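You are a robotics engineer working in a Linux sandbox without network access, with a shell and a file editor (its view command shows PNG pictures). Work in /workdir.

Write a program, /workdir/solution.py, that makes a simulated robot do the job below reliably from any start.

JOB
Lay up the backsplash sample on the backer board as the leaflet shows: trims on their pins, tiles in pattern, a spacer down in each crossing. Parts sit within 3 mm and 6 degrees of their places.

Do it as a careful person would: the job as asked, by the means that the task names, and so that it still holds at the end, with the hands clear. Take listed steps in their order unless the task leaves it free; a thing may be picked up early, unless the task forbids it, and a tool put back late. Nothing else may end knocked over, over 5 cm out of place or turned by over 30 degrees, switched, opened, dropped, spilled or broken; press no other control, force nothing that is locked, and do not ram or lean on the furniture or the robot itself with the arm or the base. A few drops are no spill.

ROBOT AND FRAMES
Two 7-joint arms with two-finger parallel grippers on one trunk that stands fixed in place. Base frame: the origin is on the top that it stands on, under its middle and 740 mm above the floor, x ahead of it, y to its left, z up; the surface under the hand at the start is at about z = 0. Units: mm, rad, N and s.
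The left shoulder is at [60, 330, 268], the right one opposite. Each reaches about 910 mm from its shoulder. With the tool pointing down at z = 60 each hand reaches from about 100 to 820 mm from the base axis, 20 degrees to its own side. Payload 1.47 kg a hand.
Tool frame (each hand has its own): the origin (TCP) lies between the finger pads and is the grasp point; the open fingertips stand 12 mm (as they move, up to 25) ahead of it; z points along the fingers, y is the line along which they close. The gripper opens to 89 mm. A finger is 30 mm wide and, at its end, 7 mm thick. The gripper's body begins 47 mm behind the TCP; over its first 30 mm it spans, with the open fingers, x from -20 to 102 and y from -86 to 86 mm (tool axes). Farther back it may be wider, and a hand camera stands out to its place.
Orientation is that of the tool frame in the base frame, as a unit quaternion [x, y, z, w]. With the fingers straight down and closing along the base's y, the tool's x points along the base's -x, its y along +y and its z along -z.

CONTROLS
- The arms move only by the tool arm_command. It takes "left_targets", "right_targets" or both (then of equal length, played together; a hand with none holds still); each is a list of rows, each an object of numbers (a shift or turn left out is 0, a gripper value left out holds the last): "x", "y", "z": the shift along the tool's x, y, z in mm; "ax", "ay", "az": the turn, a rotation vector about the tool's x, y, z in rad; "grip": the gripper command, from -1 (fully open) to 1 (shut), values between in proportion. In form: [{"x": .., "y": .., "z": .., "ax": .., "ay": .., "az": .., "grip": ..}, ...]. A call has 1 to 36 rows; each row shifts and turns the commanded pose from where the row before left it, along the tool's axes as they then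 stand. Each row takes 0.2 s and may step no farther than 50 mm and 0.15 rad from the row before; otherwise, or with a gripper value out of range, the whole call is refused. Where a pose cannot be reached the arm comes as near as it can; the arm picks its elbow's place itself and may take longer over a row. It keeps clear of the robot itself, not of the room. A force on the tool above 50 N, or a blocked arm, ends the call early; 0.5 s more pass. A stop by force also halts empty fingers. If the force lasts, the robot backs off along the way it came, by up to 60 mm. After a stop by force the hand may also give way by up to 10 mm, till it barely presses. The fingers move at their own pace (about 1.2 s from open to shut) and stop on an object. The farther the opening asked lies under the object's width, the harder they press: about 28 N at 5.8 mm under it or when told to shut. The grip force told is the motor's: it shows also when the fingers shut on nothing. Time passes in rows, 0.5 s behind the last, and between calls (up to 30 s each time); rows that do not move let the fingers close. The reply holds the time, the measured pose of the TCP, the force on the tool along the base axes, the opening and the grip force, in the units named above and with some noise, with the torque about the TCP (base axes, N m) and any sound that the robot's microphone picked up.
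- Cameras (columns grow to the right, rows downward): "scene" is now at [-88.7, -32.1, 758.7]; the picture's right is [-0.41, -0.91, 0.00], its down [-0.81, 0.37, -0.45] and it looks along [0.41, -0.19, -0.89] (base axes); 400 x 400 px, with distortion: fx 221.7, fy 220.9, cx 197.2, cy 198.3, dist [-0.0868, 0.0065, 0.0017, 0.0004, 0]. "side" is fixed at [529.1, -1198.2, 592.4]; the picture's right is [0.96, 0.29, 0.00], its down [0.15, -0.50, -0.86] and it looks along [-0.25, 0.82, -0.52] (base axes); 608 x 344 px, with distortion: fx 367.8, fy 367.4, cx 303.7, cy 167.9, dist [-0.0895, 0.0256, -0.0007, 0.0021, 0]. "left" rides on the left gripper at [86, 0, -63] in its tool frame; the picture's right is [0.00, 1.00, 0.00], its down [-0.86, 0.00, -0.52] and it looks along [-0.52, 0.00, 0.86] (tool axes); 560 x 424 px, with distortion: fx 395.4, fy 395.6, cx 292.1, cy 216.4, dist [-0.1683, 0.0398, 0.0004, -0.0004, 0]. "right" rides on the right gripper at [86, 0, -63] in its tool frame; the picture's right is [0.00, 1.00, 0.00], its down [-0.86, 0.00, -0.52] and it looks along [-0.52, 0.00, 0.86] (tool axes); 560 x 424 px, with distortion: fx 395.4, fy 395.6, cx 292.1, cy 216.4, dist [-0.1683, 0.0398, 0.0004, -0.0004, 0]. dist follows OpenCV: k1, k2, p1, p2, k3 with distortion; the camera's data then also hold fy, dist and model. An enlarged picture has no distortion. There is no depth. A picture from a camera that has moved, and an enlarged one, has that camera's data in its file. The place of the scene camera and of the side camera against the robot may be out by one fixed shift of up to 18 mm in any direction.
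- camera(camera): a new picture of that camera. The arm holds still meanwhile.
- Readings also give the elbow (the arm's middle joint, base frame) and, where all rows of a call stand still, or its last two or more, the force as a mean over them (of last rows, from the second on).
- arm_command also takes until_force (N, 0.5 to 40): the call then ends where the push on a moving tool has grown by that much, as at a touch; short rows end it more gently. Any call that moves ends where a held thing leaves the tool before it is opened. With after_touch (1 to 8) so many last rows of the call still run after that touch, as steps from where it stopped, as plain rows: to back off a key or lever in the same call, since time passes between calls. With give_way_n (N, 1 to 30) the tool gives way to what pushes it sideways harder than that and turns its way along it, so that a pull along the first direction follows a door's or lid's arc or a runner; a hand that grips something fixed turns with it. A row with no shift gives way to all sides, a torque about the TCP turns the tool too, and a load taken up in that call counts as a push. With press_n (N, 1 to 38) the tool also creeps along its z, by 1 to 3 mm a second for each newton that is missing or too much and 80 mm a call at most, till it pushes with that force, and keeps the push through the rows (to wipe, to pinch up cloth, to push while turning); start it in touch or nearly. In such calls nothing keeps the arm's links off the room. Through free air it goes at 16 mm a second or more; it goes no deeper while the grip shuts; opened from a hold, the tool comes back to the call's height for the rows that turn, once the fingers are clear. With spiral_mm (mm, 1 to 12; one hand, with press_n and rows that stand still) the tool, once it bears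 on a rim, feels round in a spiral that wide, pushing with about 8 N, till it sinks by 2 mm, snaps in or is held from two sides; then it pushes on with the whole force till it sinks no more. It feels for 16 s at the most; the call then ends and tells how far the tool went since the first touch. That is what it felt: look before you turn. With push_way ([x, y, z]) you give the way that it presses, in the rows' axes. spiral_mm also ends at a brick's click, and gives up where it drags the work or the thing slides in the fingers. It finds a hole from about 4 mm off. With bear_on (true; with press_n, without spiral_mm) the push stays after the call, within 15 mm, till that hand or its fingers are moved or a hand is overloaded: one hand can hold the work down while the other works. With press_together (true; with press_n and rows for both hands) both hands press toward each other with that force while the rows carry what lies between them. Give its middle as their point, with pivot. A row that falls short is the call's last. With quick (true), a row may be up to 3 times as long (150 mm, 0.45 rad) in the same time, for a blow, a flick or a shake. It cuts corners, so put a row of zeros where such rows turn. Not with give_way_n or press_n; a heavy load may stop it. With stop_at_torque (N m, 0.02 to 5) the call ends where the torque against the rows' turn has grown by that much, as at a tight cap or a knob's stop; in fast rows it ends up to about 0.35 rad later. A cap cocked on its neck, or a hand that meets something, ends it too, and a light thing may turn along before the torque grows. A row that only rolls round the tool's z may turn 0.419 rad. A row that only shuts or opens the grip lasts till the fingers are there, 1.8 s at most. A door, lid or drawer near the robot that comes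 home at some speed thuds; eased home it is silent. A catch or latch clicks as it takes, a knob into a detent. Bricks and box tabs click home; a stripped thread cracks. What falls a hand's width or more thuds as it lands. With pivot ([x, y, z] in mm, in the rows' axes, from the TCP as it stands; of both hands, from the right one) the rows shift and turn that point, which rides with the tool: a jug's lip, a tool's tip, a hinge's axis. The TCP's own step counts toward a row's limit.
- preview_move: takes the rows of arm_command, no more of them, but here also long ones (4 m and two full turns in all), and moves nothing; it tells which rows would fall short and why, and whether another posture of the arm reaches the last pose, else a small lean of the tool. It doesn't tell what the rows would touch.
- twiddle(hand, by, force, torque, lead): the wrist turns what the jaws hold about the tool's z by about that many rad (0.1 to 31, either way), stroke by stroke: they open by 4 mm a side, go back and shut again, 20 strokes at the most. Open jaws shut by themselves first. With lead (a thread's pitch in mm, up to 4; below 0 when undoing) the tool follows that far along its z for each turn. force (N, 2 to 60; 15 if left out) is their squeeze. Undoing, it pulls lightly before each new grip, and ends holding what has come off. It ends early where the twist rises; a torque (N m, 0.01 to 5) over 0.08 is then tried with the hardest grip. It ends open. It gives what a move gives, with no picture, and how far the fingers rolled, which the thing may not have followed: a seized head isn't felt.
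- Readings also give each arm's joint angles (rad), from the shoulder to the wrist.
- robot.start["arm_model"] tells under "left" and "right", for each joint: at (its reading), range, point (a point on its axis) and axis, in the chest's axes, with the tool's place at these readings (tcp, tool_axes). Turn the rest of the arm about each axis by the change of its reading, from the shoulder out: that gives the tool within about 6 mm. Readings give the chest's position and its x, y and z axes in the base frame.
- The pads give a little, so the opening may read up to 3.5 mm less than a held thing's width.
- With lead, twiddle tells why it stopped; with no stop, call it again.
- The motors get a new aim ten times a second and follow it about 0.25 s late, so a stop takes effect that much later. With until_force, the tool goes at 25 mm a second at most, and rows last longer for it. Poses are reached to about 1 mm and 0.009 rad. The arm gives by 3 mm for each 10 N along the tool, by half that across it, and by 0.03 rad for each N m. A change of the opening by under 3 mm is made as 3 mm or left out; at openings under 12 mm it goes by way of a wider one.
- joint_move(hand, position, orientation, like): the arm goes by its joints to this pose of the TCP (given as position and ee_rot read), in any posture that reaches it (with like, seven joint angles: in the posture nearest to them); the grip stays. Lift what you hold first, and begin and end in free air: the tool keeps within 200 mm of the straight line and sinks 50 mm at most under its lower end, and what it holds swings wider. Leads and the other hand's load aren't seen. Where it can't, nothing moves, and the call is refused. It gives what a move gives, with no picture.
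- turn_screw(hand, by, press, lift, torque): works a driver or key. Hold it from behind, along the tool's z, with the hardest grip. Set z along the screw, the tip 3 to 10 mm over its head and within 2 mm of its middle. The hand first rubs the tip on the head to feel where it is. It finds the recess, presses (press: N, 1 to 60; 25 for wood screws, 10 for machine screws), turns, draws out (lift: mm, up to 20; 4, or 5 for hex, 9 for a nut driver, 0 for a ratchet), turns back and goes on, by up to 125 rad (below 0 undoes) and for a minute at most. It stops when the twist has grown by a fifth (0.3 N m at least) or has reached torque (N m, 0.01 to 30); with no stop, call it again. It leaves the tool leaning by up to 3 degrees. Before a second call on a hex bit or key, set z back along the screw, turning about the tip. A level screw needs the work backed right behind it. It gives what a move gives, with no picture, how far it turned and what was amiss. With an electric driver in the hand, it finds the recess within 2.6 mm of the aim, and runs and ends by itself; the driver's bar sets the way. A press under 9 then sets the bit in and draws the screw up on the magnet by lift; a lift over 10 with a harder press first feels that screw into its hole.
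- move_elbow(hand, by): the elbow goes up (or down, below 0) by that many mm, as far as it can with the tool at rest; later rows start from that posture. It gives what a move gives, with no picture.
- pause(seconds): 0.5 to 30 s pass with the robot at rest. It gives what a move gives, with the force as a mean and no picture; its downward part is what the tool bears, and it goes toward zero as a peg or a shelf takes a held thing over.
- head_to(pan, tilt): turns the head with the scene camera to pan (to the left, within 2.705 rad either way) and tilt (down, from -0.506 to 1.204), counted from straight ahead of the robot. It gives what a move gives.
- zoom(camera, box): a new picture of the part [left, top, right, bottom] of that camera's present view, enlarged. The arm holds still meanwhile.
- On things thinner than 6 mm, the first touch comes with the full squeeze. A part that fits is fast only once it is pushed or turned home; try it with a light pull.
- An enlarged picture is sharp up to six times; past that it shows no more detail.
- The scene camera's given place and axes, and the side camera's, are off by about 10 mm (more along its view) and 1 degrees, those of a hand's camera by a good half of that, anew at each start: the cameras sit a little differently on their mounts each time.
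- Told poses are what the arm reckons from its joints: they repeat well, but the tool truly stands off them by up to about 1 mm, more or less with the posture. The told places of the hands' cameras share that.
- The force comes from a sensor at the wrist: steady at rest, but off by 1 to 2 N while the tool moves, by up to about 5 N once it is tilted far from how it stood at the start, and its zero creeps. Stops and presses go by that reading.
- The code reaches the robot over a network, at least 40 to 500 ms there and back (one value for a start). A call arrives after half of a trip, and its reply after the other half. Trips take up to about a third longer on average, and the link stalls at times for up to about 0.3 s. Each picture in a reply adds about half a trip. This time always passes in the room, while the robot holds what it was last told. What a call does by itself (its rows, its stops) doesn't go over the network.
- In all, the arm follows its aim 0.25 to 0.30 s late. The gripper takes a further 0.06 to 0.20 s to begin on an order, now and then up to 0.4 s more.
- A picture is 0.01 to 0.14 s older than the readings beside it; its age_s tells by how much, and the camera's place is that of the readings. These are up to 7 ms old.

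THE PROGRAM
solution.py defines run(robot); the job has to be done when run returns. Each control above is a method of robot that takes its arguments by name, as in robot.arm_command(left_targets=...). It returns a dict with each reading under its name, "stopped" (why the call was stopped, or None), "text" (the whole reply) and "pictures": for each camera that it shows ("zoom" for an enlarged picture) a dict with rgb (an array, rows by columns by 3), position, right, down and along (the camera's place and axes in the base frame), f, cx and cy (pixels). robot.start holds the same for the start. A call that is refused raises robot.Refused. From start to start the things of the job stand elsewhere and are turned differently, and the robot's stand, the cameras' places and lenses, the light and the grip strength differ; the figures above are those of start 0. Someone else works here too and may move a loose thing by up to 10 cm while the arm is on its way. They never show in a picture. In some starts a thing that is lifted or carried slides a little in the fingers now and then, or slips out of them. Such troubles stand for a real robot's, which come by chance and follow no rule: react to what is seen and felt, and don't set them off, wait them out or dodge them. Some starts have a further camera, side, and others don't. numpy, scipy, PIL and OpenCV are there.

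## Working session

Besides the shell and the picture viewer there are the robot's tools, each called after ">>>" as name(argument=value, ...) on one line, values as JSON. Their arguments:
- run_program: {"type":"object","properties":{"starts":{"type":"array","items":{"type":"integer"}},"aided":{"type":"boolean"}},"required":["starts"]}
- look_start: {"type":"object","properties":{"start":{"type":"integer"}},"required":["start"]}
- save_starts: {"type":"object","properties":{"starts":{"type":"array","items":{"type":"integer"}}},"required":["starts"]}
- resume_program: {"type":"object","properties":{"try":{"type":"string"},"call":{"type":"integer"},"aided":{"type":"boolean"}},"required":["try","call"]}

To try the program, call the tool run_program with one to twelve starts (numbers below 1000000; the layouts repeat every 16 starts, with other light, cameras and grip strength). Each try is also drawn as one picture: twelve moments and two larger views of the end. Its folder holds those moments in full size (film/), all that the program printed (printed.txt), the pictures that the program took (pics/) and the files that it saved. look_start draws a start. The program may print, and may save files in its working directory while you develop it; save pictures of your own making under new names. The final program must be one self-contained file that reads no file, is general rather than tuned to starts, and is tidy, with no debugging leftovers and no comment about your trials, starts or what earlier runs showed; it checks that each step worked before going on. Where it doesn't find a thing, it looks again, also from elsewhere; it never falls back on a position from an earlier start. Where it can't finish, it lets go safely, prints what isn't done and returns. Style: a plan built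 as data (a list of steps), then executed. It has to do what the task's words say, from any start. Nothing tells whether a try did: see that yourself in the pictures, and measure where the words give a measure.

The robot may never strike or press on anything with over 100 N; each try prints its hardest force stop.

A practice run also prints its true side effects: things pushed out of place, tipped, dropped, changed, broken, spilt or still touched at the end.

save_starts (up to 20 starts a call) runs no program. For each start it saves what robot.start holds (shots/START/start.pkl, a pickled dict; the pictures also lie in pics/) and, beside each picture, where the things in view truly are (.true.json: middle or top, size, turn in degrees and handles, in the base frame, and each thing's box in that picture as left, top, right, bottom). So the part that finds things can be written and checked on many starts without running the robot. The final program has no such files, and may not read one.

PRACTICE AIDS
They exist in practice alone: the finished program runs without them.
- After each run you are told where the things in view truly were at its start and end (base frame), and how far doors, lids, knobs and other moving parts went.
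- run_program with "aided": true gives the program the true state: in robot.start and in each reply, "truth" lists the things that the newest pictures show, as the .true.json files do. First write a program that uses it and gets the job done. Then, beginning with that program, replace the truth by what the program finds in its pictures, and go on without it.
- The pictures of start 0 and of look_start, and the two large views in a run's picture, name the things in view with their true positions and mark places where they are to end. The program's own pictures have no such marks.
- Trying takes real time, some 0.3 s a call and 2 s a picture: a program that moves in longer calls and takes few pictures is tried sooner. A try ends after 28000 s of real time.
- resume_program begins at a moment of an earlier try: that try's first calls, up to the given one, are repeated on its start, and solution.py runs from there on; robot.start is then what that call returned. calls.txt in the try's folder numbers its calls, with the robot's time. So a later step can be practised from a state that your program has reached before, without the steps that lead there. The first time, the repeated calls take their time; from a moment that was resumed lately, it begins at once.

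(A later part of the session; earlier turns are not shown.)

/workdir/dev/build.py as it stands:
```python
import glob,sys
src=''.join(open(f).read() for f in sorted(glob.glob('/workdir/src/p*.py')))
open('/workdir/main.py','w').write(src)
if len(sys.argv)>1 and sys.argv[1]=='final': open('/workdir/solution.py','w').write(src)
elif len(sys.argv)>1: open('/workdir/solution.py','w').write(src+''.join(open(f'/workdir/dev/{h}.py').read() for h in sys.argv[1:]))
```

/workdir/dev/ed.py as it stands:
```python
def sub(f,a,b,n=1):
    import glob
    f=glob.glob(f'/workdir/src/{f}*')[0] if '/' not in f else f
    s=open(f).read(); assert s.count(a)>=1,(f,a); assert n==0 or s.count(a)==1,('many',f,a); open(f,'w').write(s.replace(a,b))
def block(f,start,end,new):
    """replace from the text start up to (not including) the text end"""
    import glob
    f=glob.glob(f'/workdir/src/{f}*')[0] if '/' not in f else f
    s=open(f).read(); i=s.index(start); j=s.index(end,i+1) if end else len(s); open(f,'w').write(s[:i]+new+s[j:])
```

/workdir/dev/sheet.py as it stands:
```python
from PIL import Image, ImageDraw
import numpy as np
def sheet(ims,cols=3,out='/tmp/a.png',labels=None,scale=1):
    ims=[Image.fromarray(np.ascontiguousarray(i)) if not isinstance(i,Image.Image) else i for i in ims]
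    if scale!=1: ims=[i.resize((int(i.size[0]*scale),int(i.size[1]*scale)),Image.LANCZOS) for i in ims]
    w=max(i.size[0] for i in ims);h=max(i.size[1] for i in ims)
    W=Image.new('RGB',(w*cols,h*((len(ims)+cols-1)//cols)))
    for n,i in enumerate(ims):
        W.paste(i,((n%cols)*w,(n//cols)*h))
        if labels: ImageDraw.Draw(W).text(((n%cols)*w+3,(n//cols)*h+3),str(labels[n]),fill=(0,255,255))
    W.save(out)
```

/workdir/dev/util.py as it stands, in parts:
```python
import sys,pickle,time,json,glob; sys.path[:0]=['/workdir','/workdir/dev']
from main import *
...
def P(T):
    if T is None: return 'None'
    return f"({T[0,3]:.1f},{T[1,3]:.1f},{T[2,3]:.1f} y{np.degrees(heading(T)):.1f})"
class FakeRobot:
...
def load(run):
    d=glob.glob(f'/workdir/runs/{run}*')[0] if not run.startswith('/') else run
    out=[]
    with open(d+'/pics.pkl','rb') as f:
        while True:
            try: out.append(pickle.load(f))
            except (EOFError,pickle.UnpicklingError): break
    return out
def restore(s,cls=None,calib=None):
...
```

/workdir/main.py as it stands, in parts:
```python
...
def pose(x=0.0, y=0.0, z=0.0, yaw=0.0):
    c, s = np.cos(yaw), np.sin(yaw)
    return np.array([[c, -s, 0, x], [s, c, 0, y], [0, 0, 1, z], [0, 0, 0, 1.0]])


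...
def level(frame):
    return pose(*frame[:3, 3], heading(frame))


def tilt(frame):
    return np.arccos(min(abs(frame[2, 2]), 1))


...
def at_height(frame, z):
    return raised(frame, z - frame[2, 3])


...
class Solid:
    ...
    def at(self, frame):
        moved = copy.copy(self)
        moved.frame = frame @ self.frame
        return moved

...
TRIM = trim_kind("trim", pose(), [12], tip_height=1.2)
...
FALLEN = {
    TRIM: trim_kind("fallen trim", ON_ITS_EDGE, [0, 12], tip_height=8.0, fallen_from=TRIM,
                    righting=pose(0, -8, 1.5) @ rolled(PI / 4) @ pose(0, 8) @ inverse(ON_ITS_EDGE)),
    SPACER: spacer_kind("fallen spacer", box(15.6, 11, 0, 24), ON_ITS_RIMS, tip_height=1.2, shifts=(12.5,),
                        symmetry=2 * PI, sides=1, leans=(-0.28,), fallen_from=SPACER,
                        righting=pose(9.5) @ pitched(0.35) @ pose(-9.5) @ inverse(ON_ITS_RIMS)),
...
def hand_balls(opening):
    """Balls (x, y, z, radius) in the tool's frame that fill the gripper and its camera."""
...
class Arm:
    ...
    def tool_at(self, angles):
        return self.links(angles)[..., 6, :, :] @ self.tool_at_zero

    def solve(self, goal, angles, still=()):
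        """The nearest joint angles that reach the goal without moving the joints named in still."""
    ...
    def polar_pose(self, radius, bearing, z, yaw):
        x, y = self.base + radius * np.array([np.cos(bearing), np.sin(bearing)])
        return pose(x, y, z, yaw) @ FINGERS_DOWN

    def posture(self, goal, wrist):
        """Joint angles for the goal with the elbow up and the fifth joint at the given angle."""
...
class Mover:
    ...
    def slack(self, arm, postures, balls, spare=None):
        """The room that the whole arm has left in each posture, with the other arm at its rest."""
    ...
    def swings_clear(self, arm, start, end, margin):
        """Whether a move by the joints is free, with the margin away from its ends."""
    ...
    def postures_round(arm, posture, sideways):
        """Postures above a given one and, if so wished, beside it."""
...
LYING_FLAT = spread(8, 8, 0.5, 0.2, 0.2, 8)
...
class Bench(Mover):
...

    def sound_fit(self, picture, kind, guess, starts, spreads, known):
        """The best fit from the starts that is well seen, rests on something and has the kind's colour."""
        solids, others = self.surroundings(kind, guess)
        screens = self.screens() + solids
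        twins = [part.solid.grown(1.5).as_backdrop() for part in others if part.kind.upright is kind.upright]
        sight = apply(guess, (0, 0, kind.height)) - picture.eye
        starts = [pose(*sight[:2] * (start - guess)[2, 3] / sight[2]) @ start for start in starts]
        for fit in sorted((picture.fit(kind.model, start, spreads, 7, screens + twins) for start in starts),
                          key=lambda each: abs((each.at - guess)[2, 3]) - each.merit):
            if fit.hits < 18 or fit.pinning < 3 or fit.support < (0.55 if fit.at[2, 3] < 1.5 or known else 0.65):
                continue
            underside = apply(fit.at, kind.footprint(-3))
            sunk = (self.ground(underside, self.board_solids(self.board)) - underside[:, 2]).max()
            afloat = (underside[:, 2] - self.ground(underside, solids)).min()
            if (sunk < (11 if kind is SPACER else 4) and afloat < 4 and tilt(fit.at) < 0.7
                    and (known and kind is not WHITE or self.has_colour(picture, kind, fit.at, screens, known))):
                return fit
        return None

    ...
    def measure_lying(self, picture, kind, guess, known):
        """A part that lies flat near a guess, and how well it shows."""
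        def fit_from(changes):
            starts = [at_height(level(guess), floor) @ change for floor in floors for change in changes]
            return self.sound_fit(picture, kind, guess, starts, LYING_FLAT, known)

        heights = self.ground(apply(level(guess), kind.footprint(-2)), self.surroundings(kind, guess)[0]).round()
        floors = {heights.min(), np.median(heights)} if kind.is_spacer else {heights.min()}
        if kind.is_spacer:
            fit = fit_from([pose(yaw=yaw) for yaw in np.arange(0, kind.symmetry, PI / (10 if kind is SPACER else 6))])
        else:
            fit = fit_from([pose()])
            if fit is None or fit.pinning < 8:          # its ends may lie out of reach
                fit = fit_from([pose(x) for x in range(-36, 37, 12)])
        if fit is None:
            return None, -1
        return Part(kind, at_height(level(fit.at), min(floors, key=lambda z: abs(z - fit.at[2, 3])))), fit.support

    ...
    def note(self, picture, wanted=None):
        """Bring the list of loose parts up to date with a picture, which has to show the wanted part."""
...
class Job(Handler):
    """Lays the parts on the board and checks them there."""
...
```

```bash
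cd /workdir && export OMP_NUM_THREADS=1 && python3 - <<'E'
import sys; sys.path.insert(0,'/workdir/dev')
from ed import *
sub('p6','''    def sound_fit(self, picture, kind, guess, starts, spreads, known):
''','''    def sound_fit(self, picture, kind, guess, starts, spreads, known, pinning=3):
''')
sub('p6','''            if fit.hits < 18 or fit.pinning < 3 or fit.support < (0.55 if fit.at[2, 3] < 1.5 or known else 0.65):
''','''            if fit.hits < 18 or fit.pinning < pinning or fit.support < (0.55 if fit.at[2, 3] < 1.5 or known else 0.65):
''')
sub('p6','''        def fit_from(changes):
            starts = [at_height(level(guess), floor) @ change for floor in floors for change in changes]
            return self.sound_fit(picture, kind, guess, starts, LYING_FLAT, known)
''','''        def fit_from(changes, **demands):
            starts = [at_height(level(guess), floor) @ change for floor in floors for change in changes]
            return self.sound_fit(picture, kind, guess, starts, LYING_FLAT, known, **demands)
''')
sub('p6','''        else:
            fit = fit_from([pose()])
            if fit is None or fit.pinning < 8: ''','''        elif known and kind is FALLEN[TRIM]:            # from close above, nothing tells of a shift along it
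            fit = fit_from([pose()], pinning=0)
        else:
            fit = fit_from([pose()])
            if fit is None or fit.pinning < 8: ''')
E
python3 dev/build.py; cat > /tmp/a.py <<'E'
import sys; sys.path.insert(0,'/workdir/dev')
from util import *
S=load('027_start241')
for s in S:
    if s['n'] not in (24,25,27,28,31,32,35): continue
    b,pic=restore(s)
    for p in list(b.loose):
        if p.kind.fallen_from and not p.kind.is_spacer:
            if s['n']>24: p.at[0,3]=299.5
            a=P(p.at)
            try: b.note(pic,p); print(s['n'],a,'->',P(p.at),'%.1f'%np.degrees(tilt(p.at)),[(q.kind.name,P(q.at)) for q in b.loose if 'trim' in q.kind.name and q is not p])
            except Setback as e: print(s['n'],e)
E
python3 /tmp/a.py; cat dev/t3.py | head -30; timeout 500 python3 dev/t3.py 2>&1 | tail -20 | cut -c1-250
```

```text
24 (339.5,-385.0,0.0 y0.4) -> (338.9,-385.2,0.0 y0.4) 0.0 []
25 (299.5,-402.8,0.0 y0.4) -> (299.5,-402.2,0.0 y0.1) 0.0 []
27 (299.5,-402.6,0.0 y0.2) -> (299.2,-402.7,0.0 y0.4) 0.0 []
28 (299.5,-402.7,0.0 y0.4) -> (297.8,-403.0,0.0 y0.4) 0.0 []
31 (299.5,-402.9,0.0 y0.4) -> (299.1,-402.7,0.0 y0.4) 0.0 []
32 (299.5,-402.7,0.0 y0.5) -> (298.6,-402.9,0.0 y0.4) 0.0 []
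35 (299.5,-402.8,0.0 y0.4) -> (299.5,-402.4,0.0 y0.4) 0.0 []
import sys; sys.path.insert(0,'/workdir/dev')
from sim import *
import traceback
S={s['n']:s for s in load('017_start213')}
for seed in range(8):
    b=setup(S[116],np.random.default_rng(seed)); arm=b.arms[1]
    b.loose=[p for p in b.loose if not b.on_board(p)]; keep=list(b.loose)
    for k in range(3):
        t=time.time(); LOG.clear()
        try: b.fetch(WHITE,b.board@b.target(PLAN[12])); print('ok',LOG,time.time()-t); break
        except Setback as e: print(e,LOG,time.time()-t); b.loose=list(keep); b.empty_hand()
ok ['drag r lean 43 to (802.3,-206.2,0.0 y100.5)', 'drag r lean 20 to (705.0,-224.4,-0.0 y100.4)', 'pick r (702.5,-225.0,24.1 y-79.9)'] 1.9751346111297607
ok ['drag r lean 43 to (802.5,-205.6,-0.0 y100.4)', 'drag r lean 20 to (702.9,-222.8,0.0 y100.6)', 'pick r (702.6,-222.9,24.1 y-79.3)'] 1.949803113937378
ok ['drag r lean 43 to (802.4,-206.5,-0.0 y100.2)', 'drag r lean 20 to (702.1,-223.0,-0.0 y100.6)', 'pick r (701.5,-222.9,24.1 y-79.3)'] 1.8511075973510742
ok ['drag r lean 43 to (803.7,-207.9,-0.0 y100.4)', 'drag r lean 20 to (655.2,-176.9,0.0 y100.1)', 'pick r (657.3,-177.2,24.1 y-80.3)'] 1.918365478515625
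ok ['drag r lean 43 to (801.8,-206.3,0.0 y100.8)', 'drag r lean 20 to (703.6,-226.1,-0.0 y100.3)', 'pick r (704.0,-225.5,24.1 y-79.6)'] 1.9688308238983154
ok ['drag r lean 43 to (801.7,-207.1,0.0 y100.3)', 'drag r lean 20 to (703.2,-224.7,0.0 y100.5)', 'pick r (703.7,-223.4,24.1 y-79.8)'] 1.9195799827575684
ok ['drag r lean 43 to (803.0,-204.9,0.0 y99.6)', 'drag r lean 20 to (704.8,-220.5,-0.0 y100.1)', 'pick r (704.6,-220.1,24.1 y-80.4)'] 1.8735547065734863
ok ['drag r lean 43 to (802.2,-205.9,0.0 y100.2)', 'drag r lean 20 to (703.2,-222.6,0.0 y99.8)', 'pick r (702.8,-222.9,24.1 y-80.1)'] 1.948669672012329
```

```bash
cd /workdir && python3 dev/build.py hook job
```

```text
(no output)
```

>>> run_program(starts=[304,305,306,307,308,309,310,311])

```text
start 304: the program ran to its end; ended at 1039 s after 663 calls; force stops 0; side effects: none; picture: runs/030_start304/film.png
truly, at the start (base frame, mm): backer board middle [301.0, -274.0, 11.0], turned -91.0 degrees; edge trim middle [466.0, -729.0, 6.0], turned 75.0 degrees; edge trim middle [390.0, -641.0, 6.0], turned -98.0 degrees; wall tile middle [197.0, -677.0, 5.0], turned 45.0 degrees; wall tile middle [565.0, 188.0, 5.0], turned 39.0 degrees; wall tile middle [299.0, 120.0, 5.0], turned -84.0 degrees; wall tile middle [505.0, 5.0, 5.0], turned -139.0 degrees; wall tile middle [297.0, -14.0, 5.0], turned -99.0 degrees; wall tile middle [383.0, 140.0, 5.0], turned -82.0 degrees; liner tile middle [409.0, -542.0, 5.0], turned -86.0 degrees; liner tile middle [59.0, -472.0, 5.0], turned 44.0 degrees; liner tile middle [299.0, -547.0, 5.0], turned 150.0 degrees; wall tile middle [152.0, 182.0, 5.0], turned 108.0 degrees; wall tile middle [386.0, -1.0, 5.0], turned -106.0 degrees; wall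 tile middle [116.0, -33.0, 5.0], turned 180.0 degrees; cross spacer middle [115.0, -120.0, 14.0], turned 1.0 degrees
truly, at the end (base frame, mm): backer board middle [301.0, -274.0, 11.0], turned -91.0 degrees; edge trim middle [301.0, -444.0, 19.0], turned 89.0 degrees; edge trim middle [308.0, -105.0, 19.0], turned -91.0 degrees; wall tile middle [229.0, -381.0, 17.0], turned 89.0 degrees; wall tile middle [378.0, -276.0, 17.0], turned 89.0 degrees; wall tile middle [285.0, -274.0, 17.0], turned -92.0 degrees; wall tile middle [282.0, -382.0, 17.0], turned -92.0 degrees; wall tile middle [234.0, -164.0, 17.0], turned -91.0 degrees; wall tile middle [288.0, -166.0, 17.0], turned -92.0 degrees; liner tile middle [334.0, -166.0, 17.0], turned -92.0 degrees; liner tile middle [331.0, -275.0, 17.0], turned 88.0 degrees; liner tile middle [329.0, -384.0, 17.0], turned -91.0 degrees; wall tile middle [376.0, -385.0, 17.0], turned -91.0 degrees; wall tile middle [231.0, -272.0, 17.0], turned -92.0 degrees; wall tile middle [380.0, -168.0, 17.0], turned 88.0 degrees; cross spacer middle [257.0, -327.0, 27.0], turned 88.0 degrees
The sample is laid up.
1038.9 155 cpu 30 setbacks 2

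start 305: the program ran to its end; ended at 856 s after 685 calls; force stops 0; side effects: none; picture: runs/030_start305/film.png
truly, at the start (base frame, mm): backer board middle [312.0, -190.0, 11.0], turned -90.0 degrees; edge trim middle [309.0, -580.0, 6.0], turned -84.0 degrees; edge trim middle [320.0, -622.0, 6.0], turned -90.0 degrees; wall tile middle [70.0, -163.0, 5.0], turned -163.0 degrees; wall tile middle [506.0, 255.0, 5.0], turned 63.0 degrees; wall tile middle [165.0, 197.0, 5.0], turned 170.0 degrees; wall tile middle [539.0, 67.0, 5.0], turned 173.0 degrees; wall tile middle [179.0, 289.0, 5.0], turned -168.0 degrees; wall tile middle [327.0, 265.0, 5.0], turned -60.0 degrees; liner tile middle [424.0, -492.0, 5.0], turned 106.0 degrees; liner tile middle [358.0, -672.0, 5.0], turned -10.0 degrees; liner tile middle [235.0, -478.0, 5.0], turned 109.0 degrees; wall tile middle [152.0, 95.0, 5.0], turned 171.0 degrees; wall tile middle [290.0, 68.0, 5.0], turned -109.0 degrees; wall tile middle [144.0, -56.0, 5.0], turned -92.0 degrees; cross spacer middle [472.0, -61.0, 14.0], turned -164.0 degrees
truly, at the end (base frame, mm): backer board middle [312.0, -190.0, 11.0], turned -90.0 degrees; edge trim middle [315.0, -21.0, 19.0], turned -90.0 degrees; edge trim middle [315.0, -359.0, 19.0], turned -90.0 degrees; wall tile middle [243.0, -299.0, 17.0], turned -90.0 degrees; wall tile middle [389.0, -191.0, 17.0], turned 90.0 degrees; wall tile middle [389.0, -81.0, 17.0], turned 90.0 degrees; wall tile middle [297.0, -299.0, 17.0], turned 90.0 degrees; wall tile middle [389.0, -299.0, 17.0], turned 90.0 degrees; wall tile middle [297.0, -82.0, 17.0], turned -90.0 degrees; liner tile middle [343.0, -82.0, 17.0], turned 90.0 degrees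; liner tile middle [343.0, -299.0, 17.0], turned -90.0 degrees; liner tile middle [343.0, -190.0, 17.0], turned 90.0 degrees; wall tile middle [297.0, -190.0, 17.0], turned 90.0 degrees; wall tile middle [242.0, -191.0, 17.0], turned -90.0 degrees; wall tile middle [242.0, -81.0, 17.0], turned -90.0 degrees; cross spacer middle [269.0, -245.0, 27.0], turned -178.0 degrees
The sample is laid up.
856.2 154 cpu 32 setbacks 0

start 306: the program ran to its end; ended at 1240 s after 859 calls; force stops 0; side effects: none; picture: runs/030_start306/film.png
truly, at the start (base frame, mm): backer board middle [307.0, -209.0, 11.0], turned -91.0 degrees; edge trim middle [340.0, -569.0, 6.0], turned -89.0 degrees; edge trim middle [269.0, -608.0, 6.0], turned 90.0 degrees; wall tile middle [245.0, -479.0, 5.0], turned -120.0 degrees; wall tile middle [448.0, 200.0, 5.0], turned -88.0 degrees; wall tile middle [298.0, 203.0, 5.0], turned -100.0 degrees; wall tile middle [563.0, 295.0, 5.0], turned 73.0 degrees; wall tile middle [279.0, 91.0, 5.0], turned 7.0 degrees; wall tile middle [375.0, 217.0, 5.0], turned -88.0 degrees; liner tile middle [462.0, -505.0, 5.0], turned 18.0 degrees; liner tile middle [355.0, -472.0, 5.0], turned -96.0 degrees; liner tile middle [107.0, -457.0, 5.0], turned -94.0 degrees; wall tile middle [191.0, 261.0, 5.0], turned -68.0 degrees; wall tile middle [412.0, 68.0, 5.0], turned -64.0 degrees; wall tile middle [140.0, -22.0, 5.0], turned 89.0 degrees; cross spacer middle [472.0, -41.0, 14.0], turned -98.0 degrees
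truly, at the end (base frame, mm): backer board middle [307.0, -209.0, 11.0], turned -91.0 degrees; edge trim middle [313.0, -39.0, 19.0], turned -91.0 degrees; edge trim middle [308.0, -378.0, 19.0], turned 89.0 degrees; wall tile middle [235.0, -315.0, 17.0], turned -91.0 degrees; wall tile middle [290.0, -317.0, 17.0], turned -91.0 degrees; wall tile middle [291.0, -208.0, 17.0], turned -91.0 degrees; wall tile middle [384.0, -211.0, 17.0], turned 89.0 degrees; wall tile middle [385.0, -102.0, 17.0], turned -91.0 degrees; wall tile middle [293.0, -100.0, 17.0], turned -91.0 degrees; liner tile middle [336.0, -319.0, 17.0], turned 89.0 degrees; liner tile middle [339.0, -101.0, 17.0], turned -91.0 degrees; liner tile middle [338.0, -210.0, 17.0], turned -91.0 degrees; wall tile middle [383.0, -320.0, 17.0], turned 89.0 degrees; wall tile middle [237.0, -207.0, 17.0], turned -91.0 degrees; wall tile middle [239.0, -99.0, 17.0], turned 89.0 degrees; cross spacer middle [318.0, -263.0, 27.0], turned -91.0 degrees
The sample is laid up.
1240.2 201 cpu 48 setbacks 6

start 307: the program ran to its end; ended at 1058 s after 852 calls; force stops 0; side effects: none; picture: runs/030_start307/film.png
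truly, at the start (base frame, mm): backer board middle [312.0, -190.0, 11.0], turned -90.0 degrees; edge trim middle [357.0, -568.0, 6.0], turned 91.0 degrees; edge trim middle [316.0, -632.0, 6.0], turned 105.0 degrees; wall tile middle [162.0, -476.0, 5.0], turned 72.0 degrees; wall tile middle [508.0, 257.0, 5.0], turned 50.0 degrees; wall tile middle [351.0, 247.0, 5.0], turned -105.0 degrees; wall tile middle [211.0, 267.0, 5.0], turned -155.0 degrees; wall tile middle [291.0, 84.0, 5.0], turned -83.0 degrees; wall tile middle [600.0, 100.0, 5.0], turned 28.0 degrees; liner tile middle [388.0, -481.0, 5.0], turned -65.0 degrees; liner tile middle [515.0, -506.0, 5.0], turned 5.0 degrees; liner tile middle [280.0, -448.0, 5.0], turned -73.0 degrees; wall tile middle [117.0, 151.0, 5.0], turned -15.0 degrees; wall tile middle [390.0, 115.0, 5.0], turned -66.0 degrees; wall tile middle [130.0, 0.0, 5.0], turned 97.0 degrees; cross spacer middle [466.0, -81.0, 14.0], turned 149.0 degrees
truly, at the end (base frame, mm): backer board middle [312.0, -190.0, 11.0], turned -90.0 degrees; edge trim middle [315.0, -20.0, 19.0], turned 90.0 degrees; edge trim middle [315.0, -359.0, 19.0], turned 90.0 degrees; wall tile middle [389.0, -298.0, 17.0], turned 90.0 degrees; wall tile middle [297.0, -299.0, 17.0], turned 90.0 degrees; wall tile middle [296.0, -190.0, 17.0], turned -90.0 degrees; wall tile middle [388.0, -190.0, 17.0], turned -89.0 degrees; wall tile middle [242.0, -81.0, 17.0], turned -90.0 degrees; wall tile middle [296.0, -81.0, 17.0], turned -90.0 degrees; liner tile middle [342.0, -82.0, 17.0], turned -91.0 degrees; liner tile middle [342.0, -191.0, 17.0], turned 91.0 degrees; liner tile middle [344.0, -298.0, 17.0], turned -90.0 degrees; wall tile middle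 [389.0, -81.0, 17.0], turned -90.0 degrees; wall tile middle [242.0, -190.0, 17.0], turned -90.0 degrees; wall tile middle [242.0, -299.0, 17.0], turned -90.0 degrees; cross spacer middle [269.0, -245.0, 27.0], turned -180.0 degrees
The sample is laid up.
1058.3 189 cpu 38 setbacks 2

start 308: the program ran to its end; ended at 1281 s after 758 calls; force stops 0; side effects: none; picture: runs/030_start308/film.png
truly, at the start (base frame, mm): backer board middle [312.0, -290.0, 11.0], turned -90.0 degrees; edge trim middle [223.0, -714.0, 6.0], turned -93.0 degrees; edge trim middle [261.0, -773.0, 6.0], turned 100.0 degrees; wall tile middle [154.0, -538.0, 5.0], turned -19.0 degrees; wall tile middle [112.0, -5.0, 5.0], turned -66.0 degrees; wall tile middle [300.0, 180.0, 5.0], turned 83.0 degrees; wall tile middle [452.0, -27.0, 5.0], turned -99.0 degrees; wall tile middle [241.0, -19.0, 5.0], turned -110.0 degrees; wall tile middle [460.0, 181.0, 5.0], turned -143.0 degrees; liner tile middle [478.0, -621.0, 5.0], turned -68.0 degrees; liner tile middle [356.0, -581.0, 5.0], turned -89.0 degrees; liner tile middle [255.0, -585.0, 5.0], turned -101.0 degrees; wall tile middle [168.0, 135.0, 5.0], turned 55.0 degrees; wall tile middle [335.0, -2.0, 5.0], turned -91.0 degrees; wall tile middle [97.0, -158.0, 5.0], turned -39.0 degrees; cross spacer middle [537.0, 6.0, 14.0], turned 108.0 degrees
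truly, at the end (base frame, mm): backer board middle [312.0, -290.0, 11.0], turned -90.0 degrees; edge trim middle [316.0, -121.0, 19.0], turned -90.0 degrees; edge trim middle [315.0, -459.0, 19.0], turned 90.0 degrees; wall tile middle [242.0, -399.0, 17.0], turned -90.0 degrees; wall tile middle [298.0, -399.0, 17.0], turned -90.0 degrees; wall tile middle [297.0, -290.0, 17.0], turned 91.0 degrees; wall tile middle [296.0, -182.0, 17.0], turned -90.0 degrees; wall tile middle [242.0, -182.0, 17.0], turned -90.0 degrees; wall tile middle [389.0, -290.0, 17.0], turned -89.0 degrees; liner tile middle [342.0, -290.0, 17.0], turned -89.0 degrees; liner tile middle [342.0, -182.0, 17.0], turned -90.0 degrees; liner tile middle [343.0, -398.0, 17.0], turned -90.0 degrees; wall tile middle [389.0, -182.0, 17.0], turned 90.0 degrees; wall tile middle [242.0, -291.0, 17.0], turned -90.0 degrees; wall tile middle [389.0, -398.0, 17.0], turned -90.0 degrees; cross spacer middle [361.0, -236.0, 27.0], turned 89.0 degrees
The sample is laid up.
1281.0 174 cpu 31 setbacks 2

start 309: the program ran to its end; ended at 28 s after 11 calls; force stops 0; side effects: none; picture: runs/030_start309/film.png
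truly, at the start (base frame, mm): backer board middle [422.0, -7.0, 11.0], turned -179.0 degrees; edge trim middle [38.0, -215.0, 6.0], turned -64.0 degrees; edge trim middle [-4.0, 173.0, 6.0], turned -34.0 degrees; wall tile middle [413.0, 208.0, 5.0], turned 32.0 degrees; wall tile middle [732.0, -273.0, 5.0], turned -169.0 degrees; wall tile middle [900.0, -227.0, 5.0], turned -79.0 degrees; wall tile middle [680.0, -159.0, 5.0], turned -177.0 degrees; wall tile middle [683.0, 36.0, 5.0], turned -86.0 degrees; wall tile middle [817.0, -91.0, 5.0], turned -135.0 degrees; liner tile middle [115.0, -2.0, 5.0], turned -174.0 degrees; liner tile middle [94.0, -81.0, 5.0], turned 164.0 degrees; liner tile middle [166.0, 134.0, 5.0], turned 180.0 degrees; wall tile middle [744.0, 234.0, 5.0], turned 151.0 degrees; wall tile middle [687.0, -71.0, 5.0], turned -165.0 degrees; wall tile middle [789.0, 85.0, 5.0], turned -10.0 degrees; cross spacer middle [589.0, -170.0, 14.0], turned -179.0 degrees
truly, at the end (base frame, mm): backer board middle [422.0, -7.0, 11.0], turned -179.0 degrees; edge trim middle [38.0, -215.0, 6.0], turned -64.0 degrees; edge trim middle [-4.0, 173.0, 6.0], turned -34.0 degrees; wall tile middle [413.0, 208.0, 5.0], turned 32.0 degrees; wall tile middle [732.0, -273.0, 5.0], turned -169.0 degrees; wall tile middle [900.0, -227.0, 5.0], turned -79.0 degrees; wall tile middle [680.0, -159.0, 5.0], turned -177.0 degrees; wall tile middle [683.0, 36.0, 5.0], turned -86.0 degrees; wall tile middle [817.0, -91.0, 5.0], turned -135.0 degrees; liner tile middle [115.0, -2.0, 5.0], turned -174.0 degrees; liner tile middle [94.0, -81.0, 5.0], turned 164.0 degrees; liner tile middle [166.0, 134.0, 5.0], turned 180.0 degrees; wall tile middle [744.0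, 234.0, 5.0], turned 151.0 degrees; wall tile middle [687.0, -71.0, 5.0], turned -165.0 degrees; wall tile middle [789.0, 85.0, 5.0], turned -10.0 degrees; cross spacer middle [589.0, -170.0, 14.0], turned -179.0 degrees
a, **k)
  File "solution.py", line 1543, in survey
    self.find_leaflet(list(pictures))
    ~~~~~~~~~~~~~~~~~^^^^^^^^^^^^^^^^
  File "solution.py", line 2141, in g
    r = f(self, *a, **k)
  File "solution.py", line 1344, in find_leaflet
    for picture in filter(None, itertools.chain(pictures, more)):
                   ~~~~~~^^^^^^^^^^^^^^^^^^^^^^^^^^^^^^^^^^^^^^^
  File "solution.py", line 1342, in <genexpr>
    more = (self.look_at(behind, SAFE_HEIGHT, arm=pictures[0].arm) for _ in range(8))
                                                  ~~~~~~~~^^^
IndexError: list index out of range

27.9 1 cpu 43 setbacks 0

start 310: the program ran to its end; ended at 1023 s after 699 calls; force stops 0; side effects: none; picture: runs/030_start310/film.png
truly, at the start (base frame, mm): backer board middle [316.0, -182.0, 11.0], turned -90.0 degrees; edge trim middle [374.0, -676.0, 6.0], turned 101.0 degrees; edge trim middle [358.0, -608.0, 6.0], turned -88.0 degrees; wall tile middle [180.0, -545.0, 5.0], turned 13.0 degrees; wall tile middle [445.0, 204.0, 5.0], turned -90.0 degrees; wall tile middle [296.0, 239.0, 5.0], turned -87.0 degrees; wall tile middle [225.0, 107.0, 5.0], turned -87.0 degrees; wall tile middle [108.0, -79.0, 5.0], turned 79.0 degrees; wall tile middle [377.0, 196.0, 5.0], turned -92.0 degrees; liner tile middle [463.0, -499.0, 5.0], turned 143.0 degrees; liner tile middle [371.0, -462.0, 5.0], turned -94.0 degrees; liner tile middle [297.0, -488.0, 5.0], turned -109.0 degrees; wall tile middle [308.0, 72.0, 5.0], turned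 -93.0 degrees; wall tile middle [489.0, 98.0, 5.0], turned 166.0 degrees; wall tile middle [13.0, 134.0, 5.0], turned -78.0 degrees; cross spacer middle [508.0, 231.0, 14.0], turned 172.0 degrees
truly, at the end (base frame, mm): backer board middle [316.0, -182.0, 11.0], turned -90.0 degrees; edge trim middle [318.0, -351.0, 19.0], turned 90.0 degrees; edge trim middle [320.0, -12.0, 19.0], turned -90.0 degrees; wall tile middle [393.0, -73.0, 17.0], turned 90.0 degrees; wall tile middle [300.0, -290.0, 17.0], turned -90.0 degrees; wall tile middle [300.0, -183.0, 17.0], turned -90.0 degrees; wall tile middle [246.0, -182.0, 17.0], turned -90.0 degrees; wall tile middle [245.0, -290.0, 17.0], turned 90.0 degrees; wall tile middle [301.0, -74.0, 17.0], turned -90.0 degrees; liner tile middle [346.0, -182.0, 17.0], turned 90.0 degrees; liner tile middle [347.0, -74.0, 17.0], turned -90.0 degrees; liner tile middle [346.0, -291.0, 17.0], turned -90.0 degrees; wall tile middle [247.0, -72.0, 17.0], turned -90.0 degrees; wall tile middle [393.0, -182.0, 17.0], turned 90.0 degrees; wall tile middle [391.0, -291.0, 17.0], turned -92.0 degrees; cross spacer middle [366.0, -128.0, 27.0], turned 179.0 degrees
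The sample is laid up.
1022.7 159 cpu 39 setbacks 2

start 311: the program ran to its end; ended at 977 s after 693 calls; force stops 0; side effects: none; picture: runs/030_start311/film.png
truly, at the start (base frame, mm): backer board middle [280.0, -385.0, 11.0], turned -88.0 degrees; edge trim middle [190.0, -825.0, 6.0], turned 113.0 degrees; edge trim middle [8.0, -577.0, 6.0], turned 150.0 degrees; wall tile middle [258.0, -707.0, 5.0], turned 177.0 degrees; wall tile middle [465.0, 52.0, 5.0], turned 92.0 degrees; wall tile middle [290.0, 24.0, 5.0], turned -80.0 degrees; wall tile middle [453.0, -160.0, 5.0], turned -94.0 degrees; wall tile middle [579.0, -68.0, 5.0], turned -164.0 degrees; wall tile middle [366.0, 20.0, 5.0], turned -93.0 degrees; liner tile middle [442.0, -572.0, 5.0], turned -91.0 degrees; liner tile middle [486.0, -787.0, 5.0], turned 3.0 degrees; liner tile middle [399.0, -863.0, 5.0], turned -163.0 degrees; wall tile middle [129.0, 62.0, 5.0], turned 10.0 degrees; wall tile middle [333.0, -115.0, 5.0], turned -92.0 degrees; wall tile middle [62.0, -173.0, 5.0], turned 176.0 degrees; cross spacer middle [444.0, -309.0, 14.0], turned 142.0 degrees
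truly, at the end (base frame, mm): backer board middle [280.0, -385.0, 11.0], turned -88.0 degrees; edge trim middle [278.0, -216.0, 19.0], turned 92.0 degrees; edge trim middle [288.0, -555.0, 19.0], turned 92.0 degrees; wall tile middle [213.0, -496.0, 17.0], turned 92.0 degrees; wall tile middle [357.0, -383.0, 17.0], turned 92.0 degrees; wall tile middle [206.0, -280.0, 17.0], turned -88.0 degrees; wall tile middle [260.0, -277.0, 17.0], turned -89.0 degrees; wall tile middle [263.0, -387.0, 17.0], turned -88.0 degrees; wall tile middle [268.0, -494.0, 17.0], turned -88.0 degrees; liner tile middle [307.0, -276.0, 17.0], turned -88.0 degrees; liner tile middle [314.0, -493.0, 17.0], turned 92.0 degrees; liner tile middle [311.0, -384.0, 17.0], turned -88.0 degrees; wall tile middle [353.0, -275.0, 17.0], turned -88.0 degrees; wall tile middle [210.0, -387.0, 17.0], turned -88.0 degrees; wall tile middle [360.0, -490.0, 17.0], turned 92.0 degrees; cross spacer middle [238.0, -441.0, 27.0], turned -179.0 degrees
The sample is laid up.
976.7 160 cpu 31 setbacks 0
```

```bash
cd /workdir && V=1 W=230 dev/L 030_start309 | head -50; for r in 304 306 307 308 310; do echo == $r; grep -a "SETBACK\|DOUBT \[.\+\]\|PREVIEW\|move_aside\|drag_clear\|FAILED" runs/030_start$r/log.txt | grep -av "DOUBT \[\]" | cut -c1-160; done
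```

```text
[ 1.3 c1] . arm_c l 3 (487.7,127.7,349.7 y-179.8) w 88.8 F [0.2, 0.3, 0.0] 
[ 2.3 c2] . arm_c r 1 (483.2,-326.6,349.8 y180.0) w 88.8 F [-0.3, -0.2, 0.1] 
[ 4.8 c3] . joint l 0 (418.9,579.6,377.3 y-42.3) w 88.8 F [0.4, -0.2, 0.0] dq 0.13 
[ 7.5 c4] . joint l 0 (24.8,727.9,400.4 y95.2) w 88.8 F [0.1, 0.0, 0.0] dq 0.07 
[ 7.5 c4] travel FAILED right (25.0,-728.6,400.0 y-95.0) [-1.66 -0.24 -0. 1.79 0. 1.58 0. ] [cpu 1.62]
[ 7.5 c4] travel FAILED right (163.4,-716.5,400.0 y-75.0) [-1.31 -0.24 -0. 1.79 0. 1.58 0. ] [cpu 1.62]
[ 7.5 c4] travel FAILED right (-109.2,-692.6,400.0 y-115.0) [-2.01 -0.24 -0. 1.79 0. 1.58 0. ] [cpu 1.60]
[ 15.3 c5] . joint l 0 (360.8,584.9,383.2 y3.4) w 88.8 F [0.1, 0.0, 0.3] dq 0.01 
[ 18.1 c6] . joint l 0 (436.5,229.8,366.9 y-88.4) w 88.8 F [-0.1, 0.2, 0.0] dq 0.00 
[ 20.3 c7] . joint l 0 (191.2,-29.2,350.3 y180.0) w 88.8 F [0.2, -0.1, 0.1] dq 0.03 
[ 20.3 c7] enter 250 routes -> left cost -12.0 (191.7,-30.0,350.0 y180.0)
[ 20.3 c8] picture #1 left
[ 20.3 c8] spot_board #1 (424.1,-3.9,0.0 y-179.5) 0.84
[ 23.0 c9] . joint l 0 (436.2,231.4,367.1 y-88.2) w 88.8 F [0.3, 0.1, 0.1] dq 0.01 
[ 25.1 c10] . joint l 0 (361.4,585.7,384.4 y3.6) w 88.8 F [0.0, -0.6, 0.0] dq 0.02 
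[ 27.9 c11] . joint l 0 (26.0,728.0,400.0 y94.9) w 88.8 F [0.2, 0.2, 0.1] dq 0.06 
[ 27.9 c11] travel FAILED right (436.2,-127.4,350.0 y-84.2) [ 0.49 -0.17 -0. 1.88 0. 1.44 1.96] [cpu 2.97]
[ 27.9 c11] travel FAILED right (367.9,-127.4,350.0 y-84.2) [ 0.58 -0.37 -0. 2.06 0. 1.45 2.05] [cpu 2.95]
[ 27.9 c11] travel FAILED right (504.6,-127.4,350.0 y-84.2) [0.43 0.04 0. 1.65 0. 1.46 1.9 ] [cpu 2.82]
[ 27.9 c11] travel FAILED right (436.2,-127.4,350.0 y-67.0) [ 0.49 -0.17 -0. 1.88 0. 1.44 1.66] [cpu 2.73]
[ 27.9 c11] travel FAILED right (504.6,-127.4,350.0 y-67.0) [0.43 0.04 0. 1.65 0. 1.46 1.6 ] [cpu 2.68]
[ 27.9 c11] travel FAILED right (436.2,-59.0,350.0 y-84.2) [ 0.63 -0.05 -0. 1.75 0. 1.44 2.09] [cpu 2.97]
[ 27.9 c11] travel FAILED right (504.6,-59.0,350.0 y-49.8) [0.55 0.15 0. 1.5 0. 1.48 1.42] [cpu 2.63]
[ 27.9 c11] travel FAILED right (504.6,-59.0,350.0 y-67.0) [0.55 0.15 0. 1.5 0. 1.48 1.72] [cpu 2.76]
[ 27.9 c11] enter 250 routes -> NONE [cpu 22.53]
[ 27.9 c11] travel FAILED right (436.2,146.0,350.0 y99.1) [ 0.9 0.54 -0. 0.95 0. 1.65 -0.83] [cpu 1.76]
[ 27.9 c11] travel FAILED right (436.2,77.6,350.0 y99.1) [ 0.83 0.29 0. 1.33 0. 1.53 -0.9 ] [cpu 1.76]
[ 27.9 c11] travel FAILED right (367.9,77.6,350.0 y99.1) [ 0.92 0.12 0. 1.55 0. 1.47 -0.81] [cpu 1.82]
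[ 27.9 c11] travel FAILED right (367.9,77.6,350.0 y116.3) [ 0.92 0.12 0. 1.55 0. 1.47 -1.11] [cpu 1.80]
[ 27.9 c11] travel FAILED right (367.9,146.0,350.0 y99.1) [ 1. 0.34 0. 1.25 0. 1.55 -0.73] [cpu 1.89]
[ 27.9 c11] travel FAILED right (367.9,146.0,350.0 y116.3) [ 1. 0.34 0. 1.25 0. 1.55 -1.03] [cpu 1.88]
[ 27.9 c11] travel FAILED right (299.6,77.6,350.0 y133.5) [ 1.04 -0.02 -0. 1.71 0. 1.45 -1.29] [cpu 1.85]
[ 27.9 c11] travel FAILED right (299.6,77.6,350.0 y116.3) [ 1.04 -0.02 -0. 1.71 0. 1.45 -0.99] [cpu 1.85]
[ 27.9 c11] enter 244 routes -> NONE [cpu 14.64]
[ 27.9 c11] Traceback (most recent call last):
 File "solution.py", line 2203, in run
 try: _run(_Robot(robot))
 ~~~~^^^^^^^^^^^^^^^
 File "solution.py", line 2094, in run
 job.survey()
 ~~~~~~~~~~^^
 File "solution.py", line 2141, in g
 r = f(self, *a, **k)
 File "solution.py", line 1543, in survey
 self.find_leaflet(list(pictures))
 ~~~~~~~~~~~~~~~~~^^^^^^^^^^^^^^^^
 File "solution.py", line 2141, in g
 r = f(self, *a, **k)
 File "solution.py", line 1344, in find_leaflet
 for picture in filter(None, itertools.chain(pictures, more)):
== 304
[ 169.8 c86] SETBACK the trim has moved
[ 192.5 c101] SETBACK the trim has moved
== 306
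[  65.8 c33] travel FAILED left (181.9,-130.1,350.0 y168.5) [ 1.31 -0.01 -0.    1.7   0.    1.45 -2.03] [cpu 0.01]
[ 324.6 c214] SETBACK the right hand did not get where it was sent
[ 545.2 c387] SETBACK the blue liner is not where it was
[ 631.6 c447] SETBACK the right hand did not get where it was sent
[ 722.8 c507] move_aside -> True [cpu 0.47]
[ 850.1 c593] doubtful_steps DOUBT ['right trim'] [cpu 2.02]
[ 996.5 c701] move_aside -> False [cpu 0.01]
[ 996.5 c701] drag_clear -> False [cpu 0.03]
[ 996.5 c701] move_aside -> False [cpu 0.00]
[ 996.5 c701] SETBACK no spacer can be brought to its place
[1018.6 c716] move_aside -> False [cpu 0.01]
[1023.6 c720] SETBACK the spacer is not where it was
[1126.1 c791] SETBACK the spacer does not go down
[1222.9 c852] doubtful_steps DOUBT ['right trim'] [cpu 2.04]
== 307
[ 623.6 c493] move_aside -> True [cpu 0.47]
[ 881.6 c716] SETBACK the spacer does not go down
[ 957.5 c785] SETBACK the spacer does not go down
== 308
[ 528.5 c297] SETBACK the right hand did not get where it was sent
[ 673.0 c386] SETBACK the right hand did not get where it was sent
== 310
[ 168.8 c90] SETBACK the trim is not where it was
[ 467.0 c300] SETBACK the left hand did not get where it was sent
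[ 676.1 c459] move_aside -> False [cpu 0.07]
[ 692.4 c471] drag_clear -> True [cpu 2.00]
[ 694.9 c472] travel FAILED right (33.7,121.8,100.0 y101.3) [ 1.3   0.63  0.49  1.62  2.8  -0.98 -3.  ] [cpu 3.19]
```

>>> save_starts(starts=[309])

```text
shots/309: start.pkl, pics/000_scene.true.json, pics/000_right.true.json, pics/000_left.true.json, pics/000_side.true.json
```

```bash
cd /workdir && for a in "306 318 326" "306 626 633" "308 522 530" "308 667 674" "310 461 468"; do set -- $a; echo "== $a"; V=1 W=260 dev/L 030_start$1 $2 $3 | tail -7; done
```

```text
== 306 318 326
[ 319.6 c212] . arm_c r 10 (375.0,215.9,23.7 y-87.9) w 61.6 F [-0.1, 0.1, 0.1] {'until_force': 5} 
[ 319.6 c212] feel_down by 28.0 short -0.4
[ 321.5 c213] . arm_c r 1 (375.1,217.2,23.9 y-87.9) w 49.9 F [-0.5, -0.6, 0.9] 
[ 321.5 c213] pick_up green tile (375.3,216.6,0.0 y92.0) hold (0.0,0.0,23.9 y180.0) w 49.9
[ 324.6 c214] . arm_c r 16 (358.1,-5.5,69.4 y-89.8) w 40.5 F [-0.5, 0.3, -0.3] STOP stopped in row 12 (right hand): the held thing left the tool; the commanded pose is now the measured one 
[ 324.6 c214] SETBACK the right hand did not get where it was sent
[ 325.6 c215] . arm_c r 1 (357.2,-6.4,100.0 y-90.0) w 43.7 F [-0.5, 0.0, -0.3] 
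== 306 626 633
[ 627.3 c445] . arm_c r 10 (280.3,89.7,24.5 y-172.9) w 62.3 F [-0.6, 0.0, 0.2] {'until_force': 5} 
[ 627.3 c445] feel_down by 28.0 short 0.4
[ 629.2 c446] . arm_c r 1 (280.2,89.8,24.7 y-172.9) w 49.9 F [-0.5, 0.1, 0.3] 
[ 629.2 c446] pick_up white tile (280.5,90.0,0.0 y6.8) hold (0.0,0.0,24.7 y180.0) w 49.9
[ 631.6 c447] . arm_c r 36 (287.5,68.6,68.9 y140.6) w 43.7 F [-0.6, 0.1, -0.1] STOP stopped in row 9 (right hand): the held thing left the tool; the commanded pose is now the measured one 
[ 631.6 c447] SETBACK the right hand did not get where it was sent
[ 632.6 c448] . arm_c r 1 (287.5,68.2,99.9 y140.6) w 43.7 F [-0.4, 0.1, 0.1] 
== 308 522 530
[ 524.2 c295] . arm_c r 10 (301.0,179.0,23.6 y82.8) w 62.4 F [-0.3, -0.2, 0.2] {'until_force': 5} 
[ 524.2 c295] feel_down by 28.0 short -0.5
[ 526.6 c296] . arm_c r 1 (300.9,179.5,24.2 y82.8) w 50.0 F [-0.6, -1.0, 2.6] 
[ 526.6 c296] pick_up white tile (300.5,179.2,0.0 y83.0) hold (-0.0,0.0,24.2 y0.0) w 50.0
[ 528.5 c297] . arm_c r 27 (295.1,134.9,69.4 y84.0) w 42.4 F [-0.1, -0.1, 0.1] STOP stopped in row 5 (right hand): the held thing left the tool; the commanded pose is now the measured one 
[ 528.5 c297] SETBACK the right hand did not get where it was sent
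[ 529.7 c298] . arm_c r 1 (294.8,134.7,100.6 y83.8) w 43.6 F [-0.2, -0.1, 0.8] 
== 308 667 674
[ 668.8 c384] . arm_c r 10 (253.8,-586.7,26.3 y79.0) w 46.0 F [-0.2, -0.1, 0.2] {'until_force': 5} 
[ 668.8 c384] feel_down by 28.0 short 0.5
[ 671.2 c385] . arm_c r 1 (253.8,-586.7,26.5 y79.0) w 34.0 F [-0.2, -0.1, 0.5] 
[ 671.2 c385] pick_up blue liner (254.1,-586.1,0.0 y79.0) hold (0.0,0.0,26.5 y-0.0) w 34.0
[ 673.0 c386] . arm_c r 11 (276.8,-558.9,71.2 y81.6) w 27.6 F [0.0, -0.2, 0.3] STOP stopped in row 5 (right hand): the held thing left the tool; the commanded pose is now the measured one 
[ 673.0 c386] SETBACK the right hand did not get where it was sent
== 310 461 468
[ 461.5 c299] . arm_c l 1 (294.4,240.1,24.9 y-86.8) w 50.2 F [-1.3, 0.7, 5.4] 
[ 461.5 c299] pick_up white tile (293.8,239.9,0.0 y93.1) hold (0.0,0.0,24.9 y180.0) w 50.2
[ 467.0 c300] . arm_c l 23 (310.5,-182.0,69.4 y-90.0) w 39.5 F [-0.5, 0.2, -0.2] STOP stopped in row 23 (left hand): the held thing left the tool; the commanded pose is now the measured one 
[ 467.0 c300] SETBACK the left hand did not get where it was sent
```

```bash
cd /workdir && export OMP_NUM_THREADS=1 && cat > /tmp/a.py <<'E'
import sys; sys.path.insert(0,'/workdir/dev')
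from util import *
b=Job(FakeRobot(309))
l,r=b.arms
print(l.angles,P(l.tool)); print(r.angles,P(r.tool), r.limits.T)
be=np.radians(95); l.rest=l.angles=l.posture(l.polar_pose(400,be,400,be),0.0)
q=r.solve(at_height(r.tool,349.8),r.angles); r.angles=q; r.aim=r.tool=r.tool_at(q); print(q)
print(b.slack(r,q[None],hand_balls(r.opening)))
end=r.posture(r.polar_pose(400,-be,400,-be),0.0)
for w in [end]+b.postures_round(r,q,False):
    ps=np.linspace(q,w,12); t,lo=b.slack(r,ps,hand_balls(r.opening)); print(w,b.swings_clear(r,q,w,6)); print('   ',t.round(0),lo.round(0))
E
python3 /tmp/a.py; grep -a -m3 "arm_c r" runs/030_start309/log.txt; grep -a -m6 " r " runs/022_start213/log.txt | cut -c1-200
```

```text
[ 0.34 -0.    0.11  1.97  0.    1.18 -2.7 ] (487.8,127.3,254.4 y-179.8)
[-1.48  0.84  2.05  1.86 -0.73  1.71 -2.51] (483.3,-326.8,339.4 y180.0) [[-3.05 -2.02 -3.05 -0.05 -3.05 -1.66 -3.05]
 [ 3.05  2.06  3.05  3.16  3.05  3.11  3.05]]
[-1.47  0.83  2.06  1.83 -0.72  1.73 -2.51]
(array([107.9]), array([46.73]))
[-1.66 -0.24 -0.    1.79  0.    1.58  0.  ] False
    [108. 108. 108. 108. 108. 108. 108. 108. 108. 108. 108. 108.] [  47.   -6.  -50.  -82.  -98. -101.  -88.  -62.  -27.   12.   51.   97.]
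[-1.57  1.09  2.38  2.03 -0.72  1.94 -2.3 ] True
    [108. 108. 108. 108. 108. 108. 108. 108. 108. 108. 108. 108.] [47. 48. 49. 50. 52. 54. 56. 58. 60. 63. 65. 67.]
[-1.44  0.82  2.08  1.77 -0.72  1.79 -2.51] True
    [108. 108. 108. 108. 108. 108. 108. 108. 108. 108. 108. 108.] [47. 49. 50. 52. 54. 56. 58. 60. 61. 63. 65. 67.]
[-0.98  0.7   1.6   1.34 -0.72  1.77 -2.68] True
    [108. 108. 108. 108. 108. 108. 108. 108. 108. 108. 108. 108.] [47. 47. 47. 48. 49. 50. 51. 53. 56. 59. 63. 67.]
[ 0.01 -0.48 -0.    2.08  0.    1.55  0.  ] False
    [108. 108. 108. 108. 108. 108. 108. 108. 108. 108. 108. 108.] [  47.  -14.  -63.  -96. -112. -112.  -96.  -68.  -31.   -1.   33.   72.]
[   2.3 c2]    . arm_c r 1 (483.2,-326.6,349.8 y180.0) w 88.8 F [-0.3, -0.2, 0.1] q [-1.47, 0.83, 2.06, 1.83, -0.72, 1.73, -2.51]   
[   2.2 c2]    . arm_c r 2 (527.5,-268.9,350.1 y180.0) w 88.8 F [0.2, -0.1, -0.1] q [-1.28, 0.56, 1.8, 1.69, -0.54, 1.59, -2.59]   
[   9.0 c5]    . joint r 0 (585.7,-262.2,369.5 y179.9) w 88.8 F [-0.2, 0.2, -0.1] q [-0.84, 0.53, 1.4, 1.35, -0.52, 1.67, -2.67] dq 0.02  
[  12.8 c6]    . joint r 0 (25.1,-728.2,399.9 y-95.2) w 88.8 F [0.2, 0.4, 0.2] q [-1.66, -0.24, 0.0, 1.8, -0.0, 1.58, 0.0] dq 0.00  
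[  29.5 c14]    . joint r 0 (399.9,-556.5,375.2 y-89.6) w 88.8 F [0.0, 0.1, 0.5] q [-0.58, -0.22, -0.01, 1.86, -0.0, 1.51, 0.98] dq 0.01  
[  31.5 c15]    . joint r 0 (426.5,-135.8,350.0 y-84.2) w 88.8 F [0.0, -0.3, 0.4] q [0.49, -0.22, -0.0, 1.92, -0.0, 1.44, 1.96] dq 0.00  
[  35.5 c17]    . joint r 0 (427.1,137.3,349.4 y99.1) w 88.8 F [0.1, 0.0, -0.1] q [0.85, 0.46, 0.09, 1.07, -0.04, 1.6, -0.8] dq 0.09  
```

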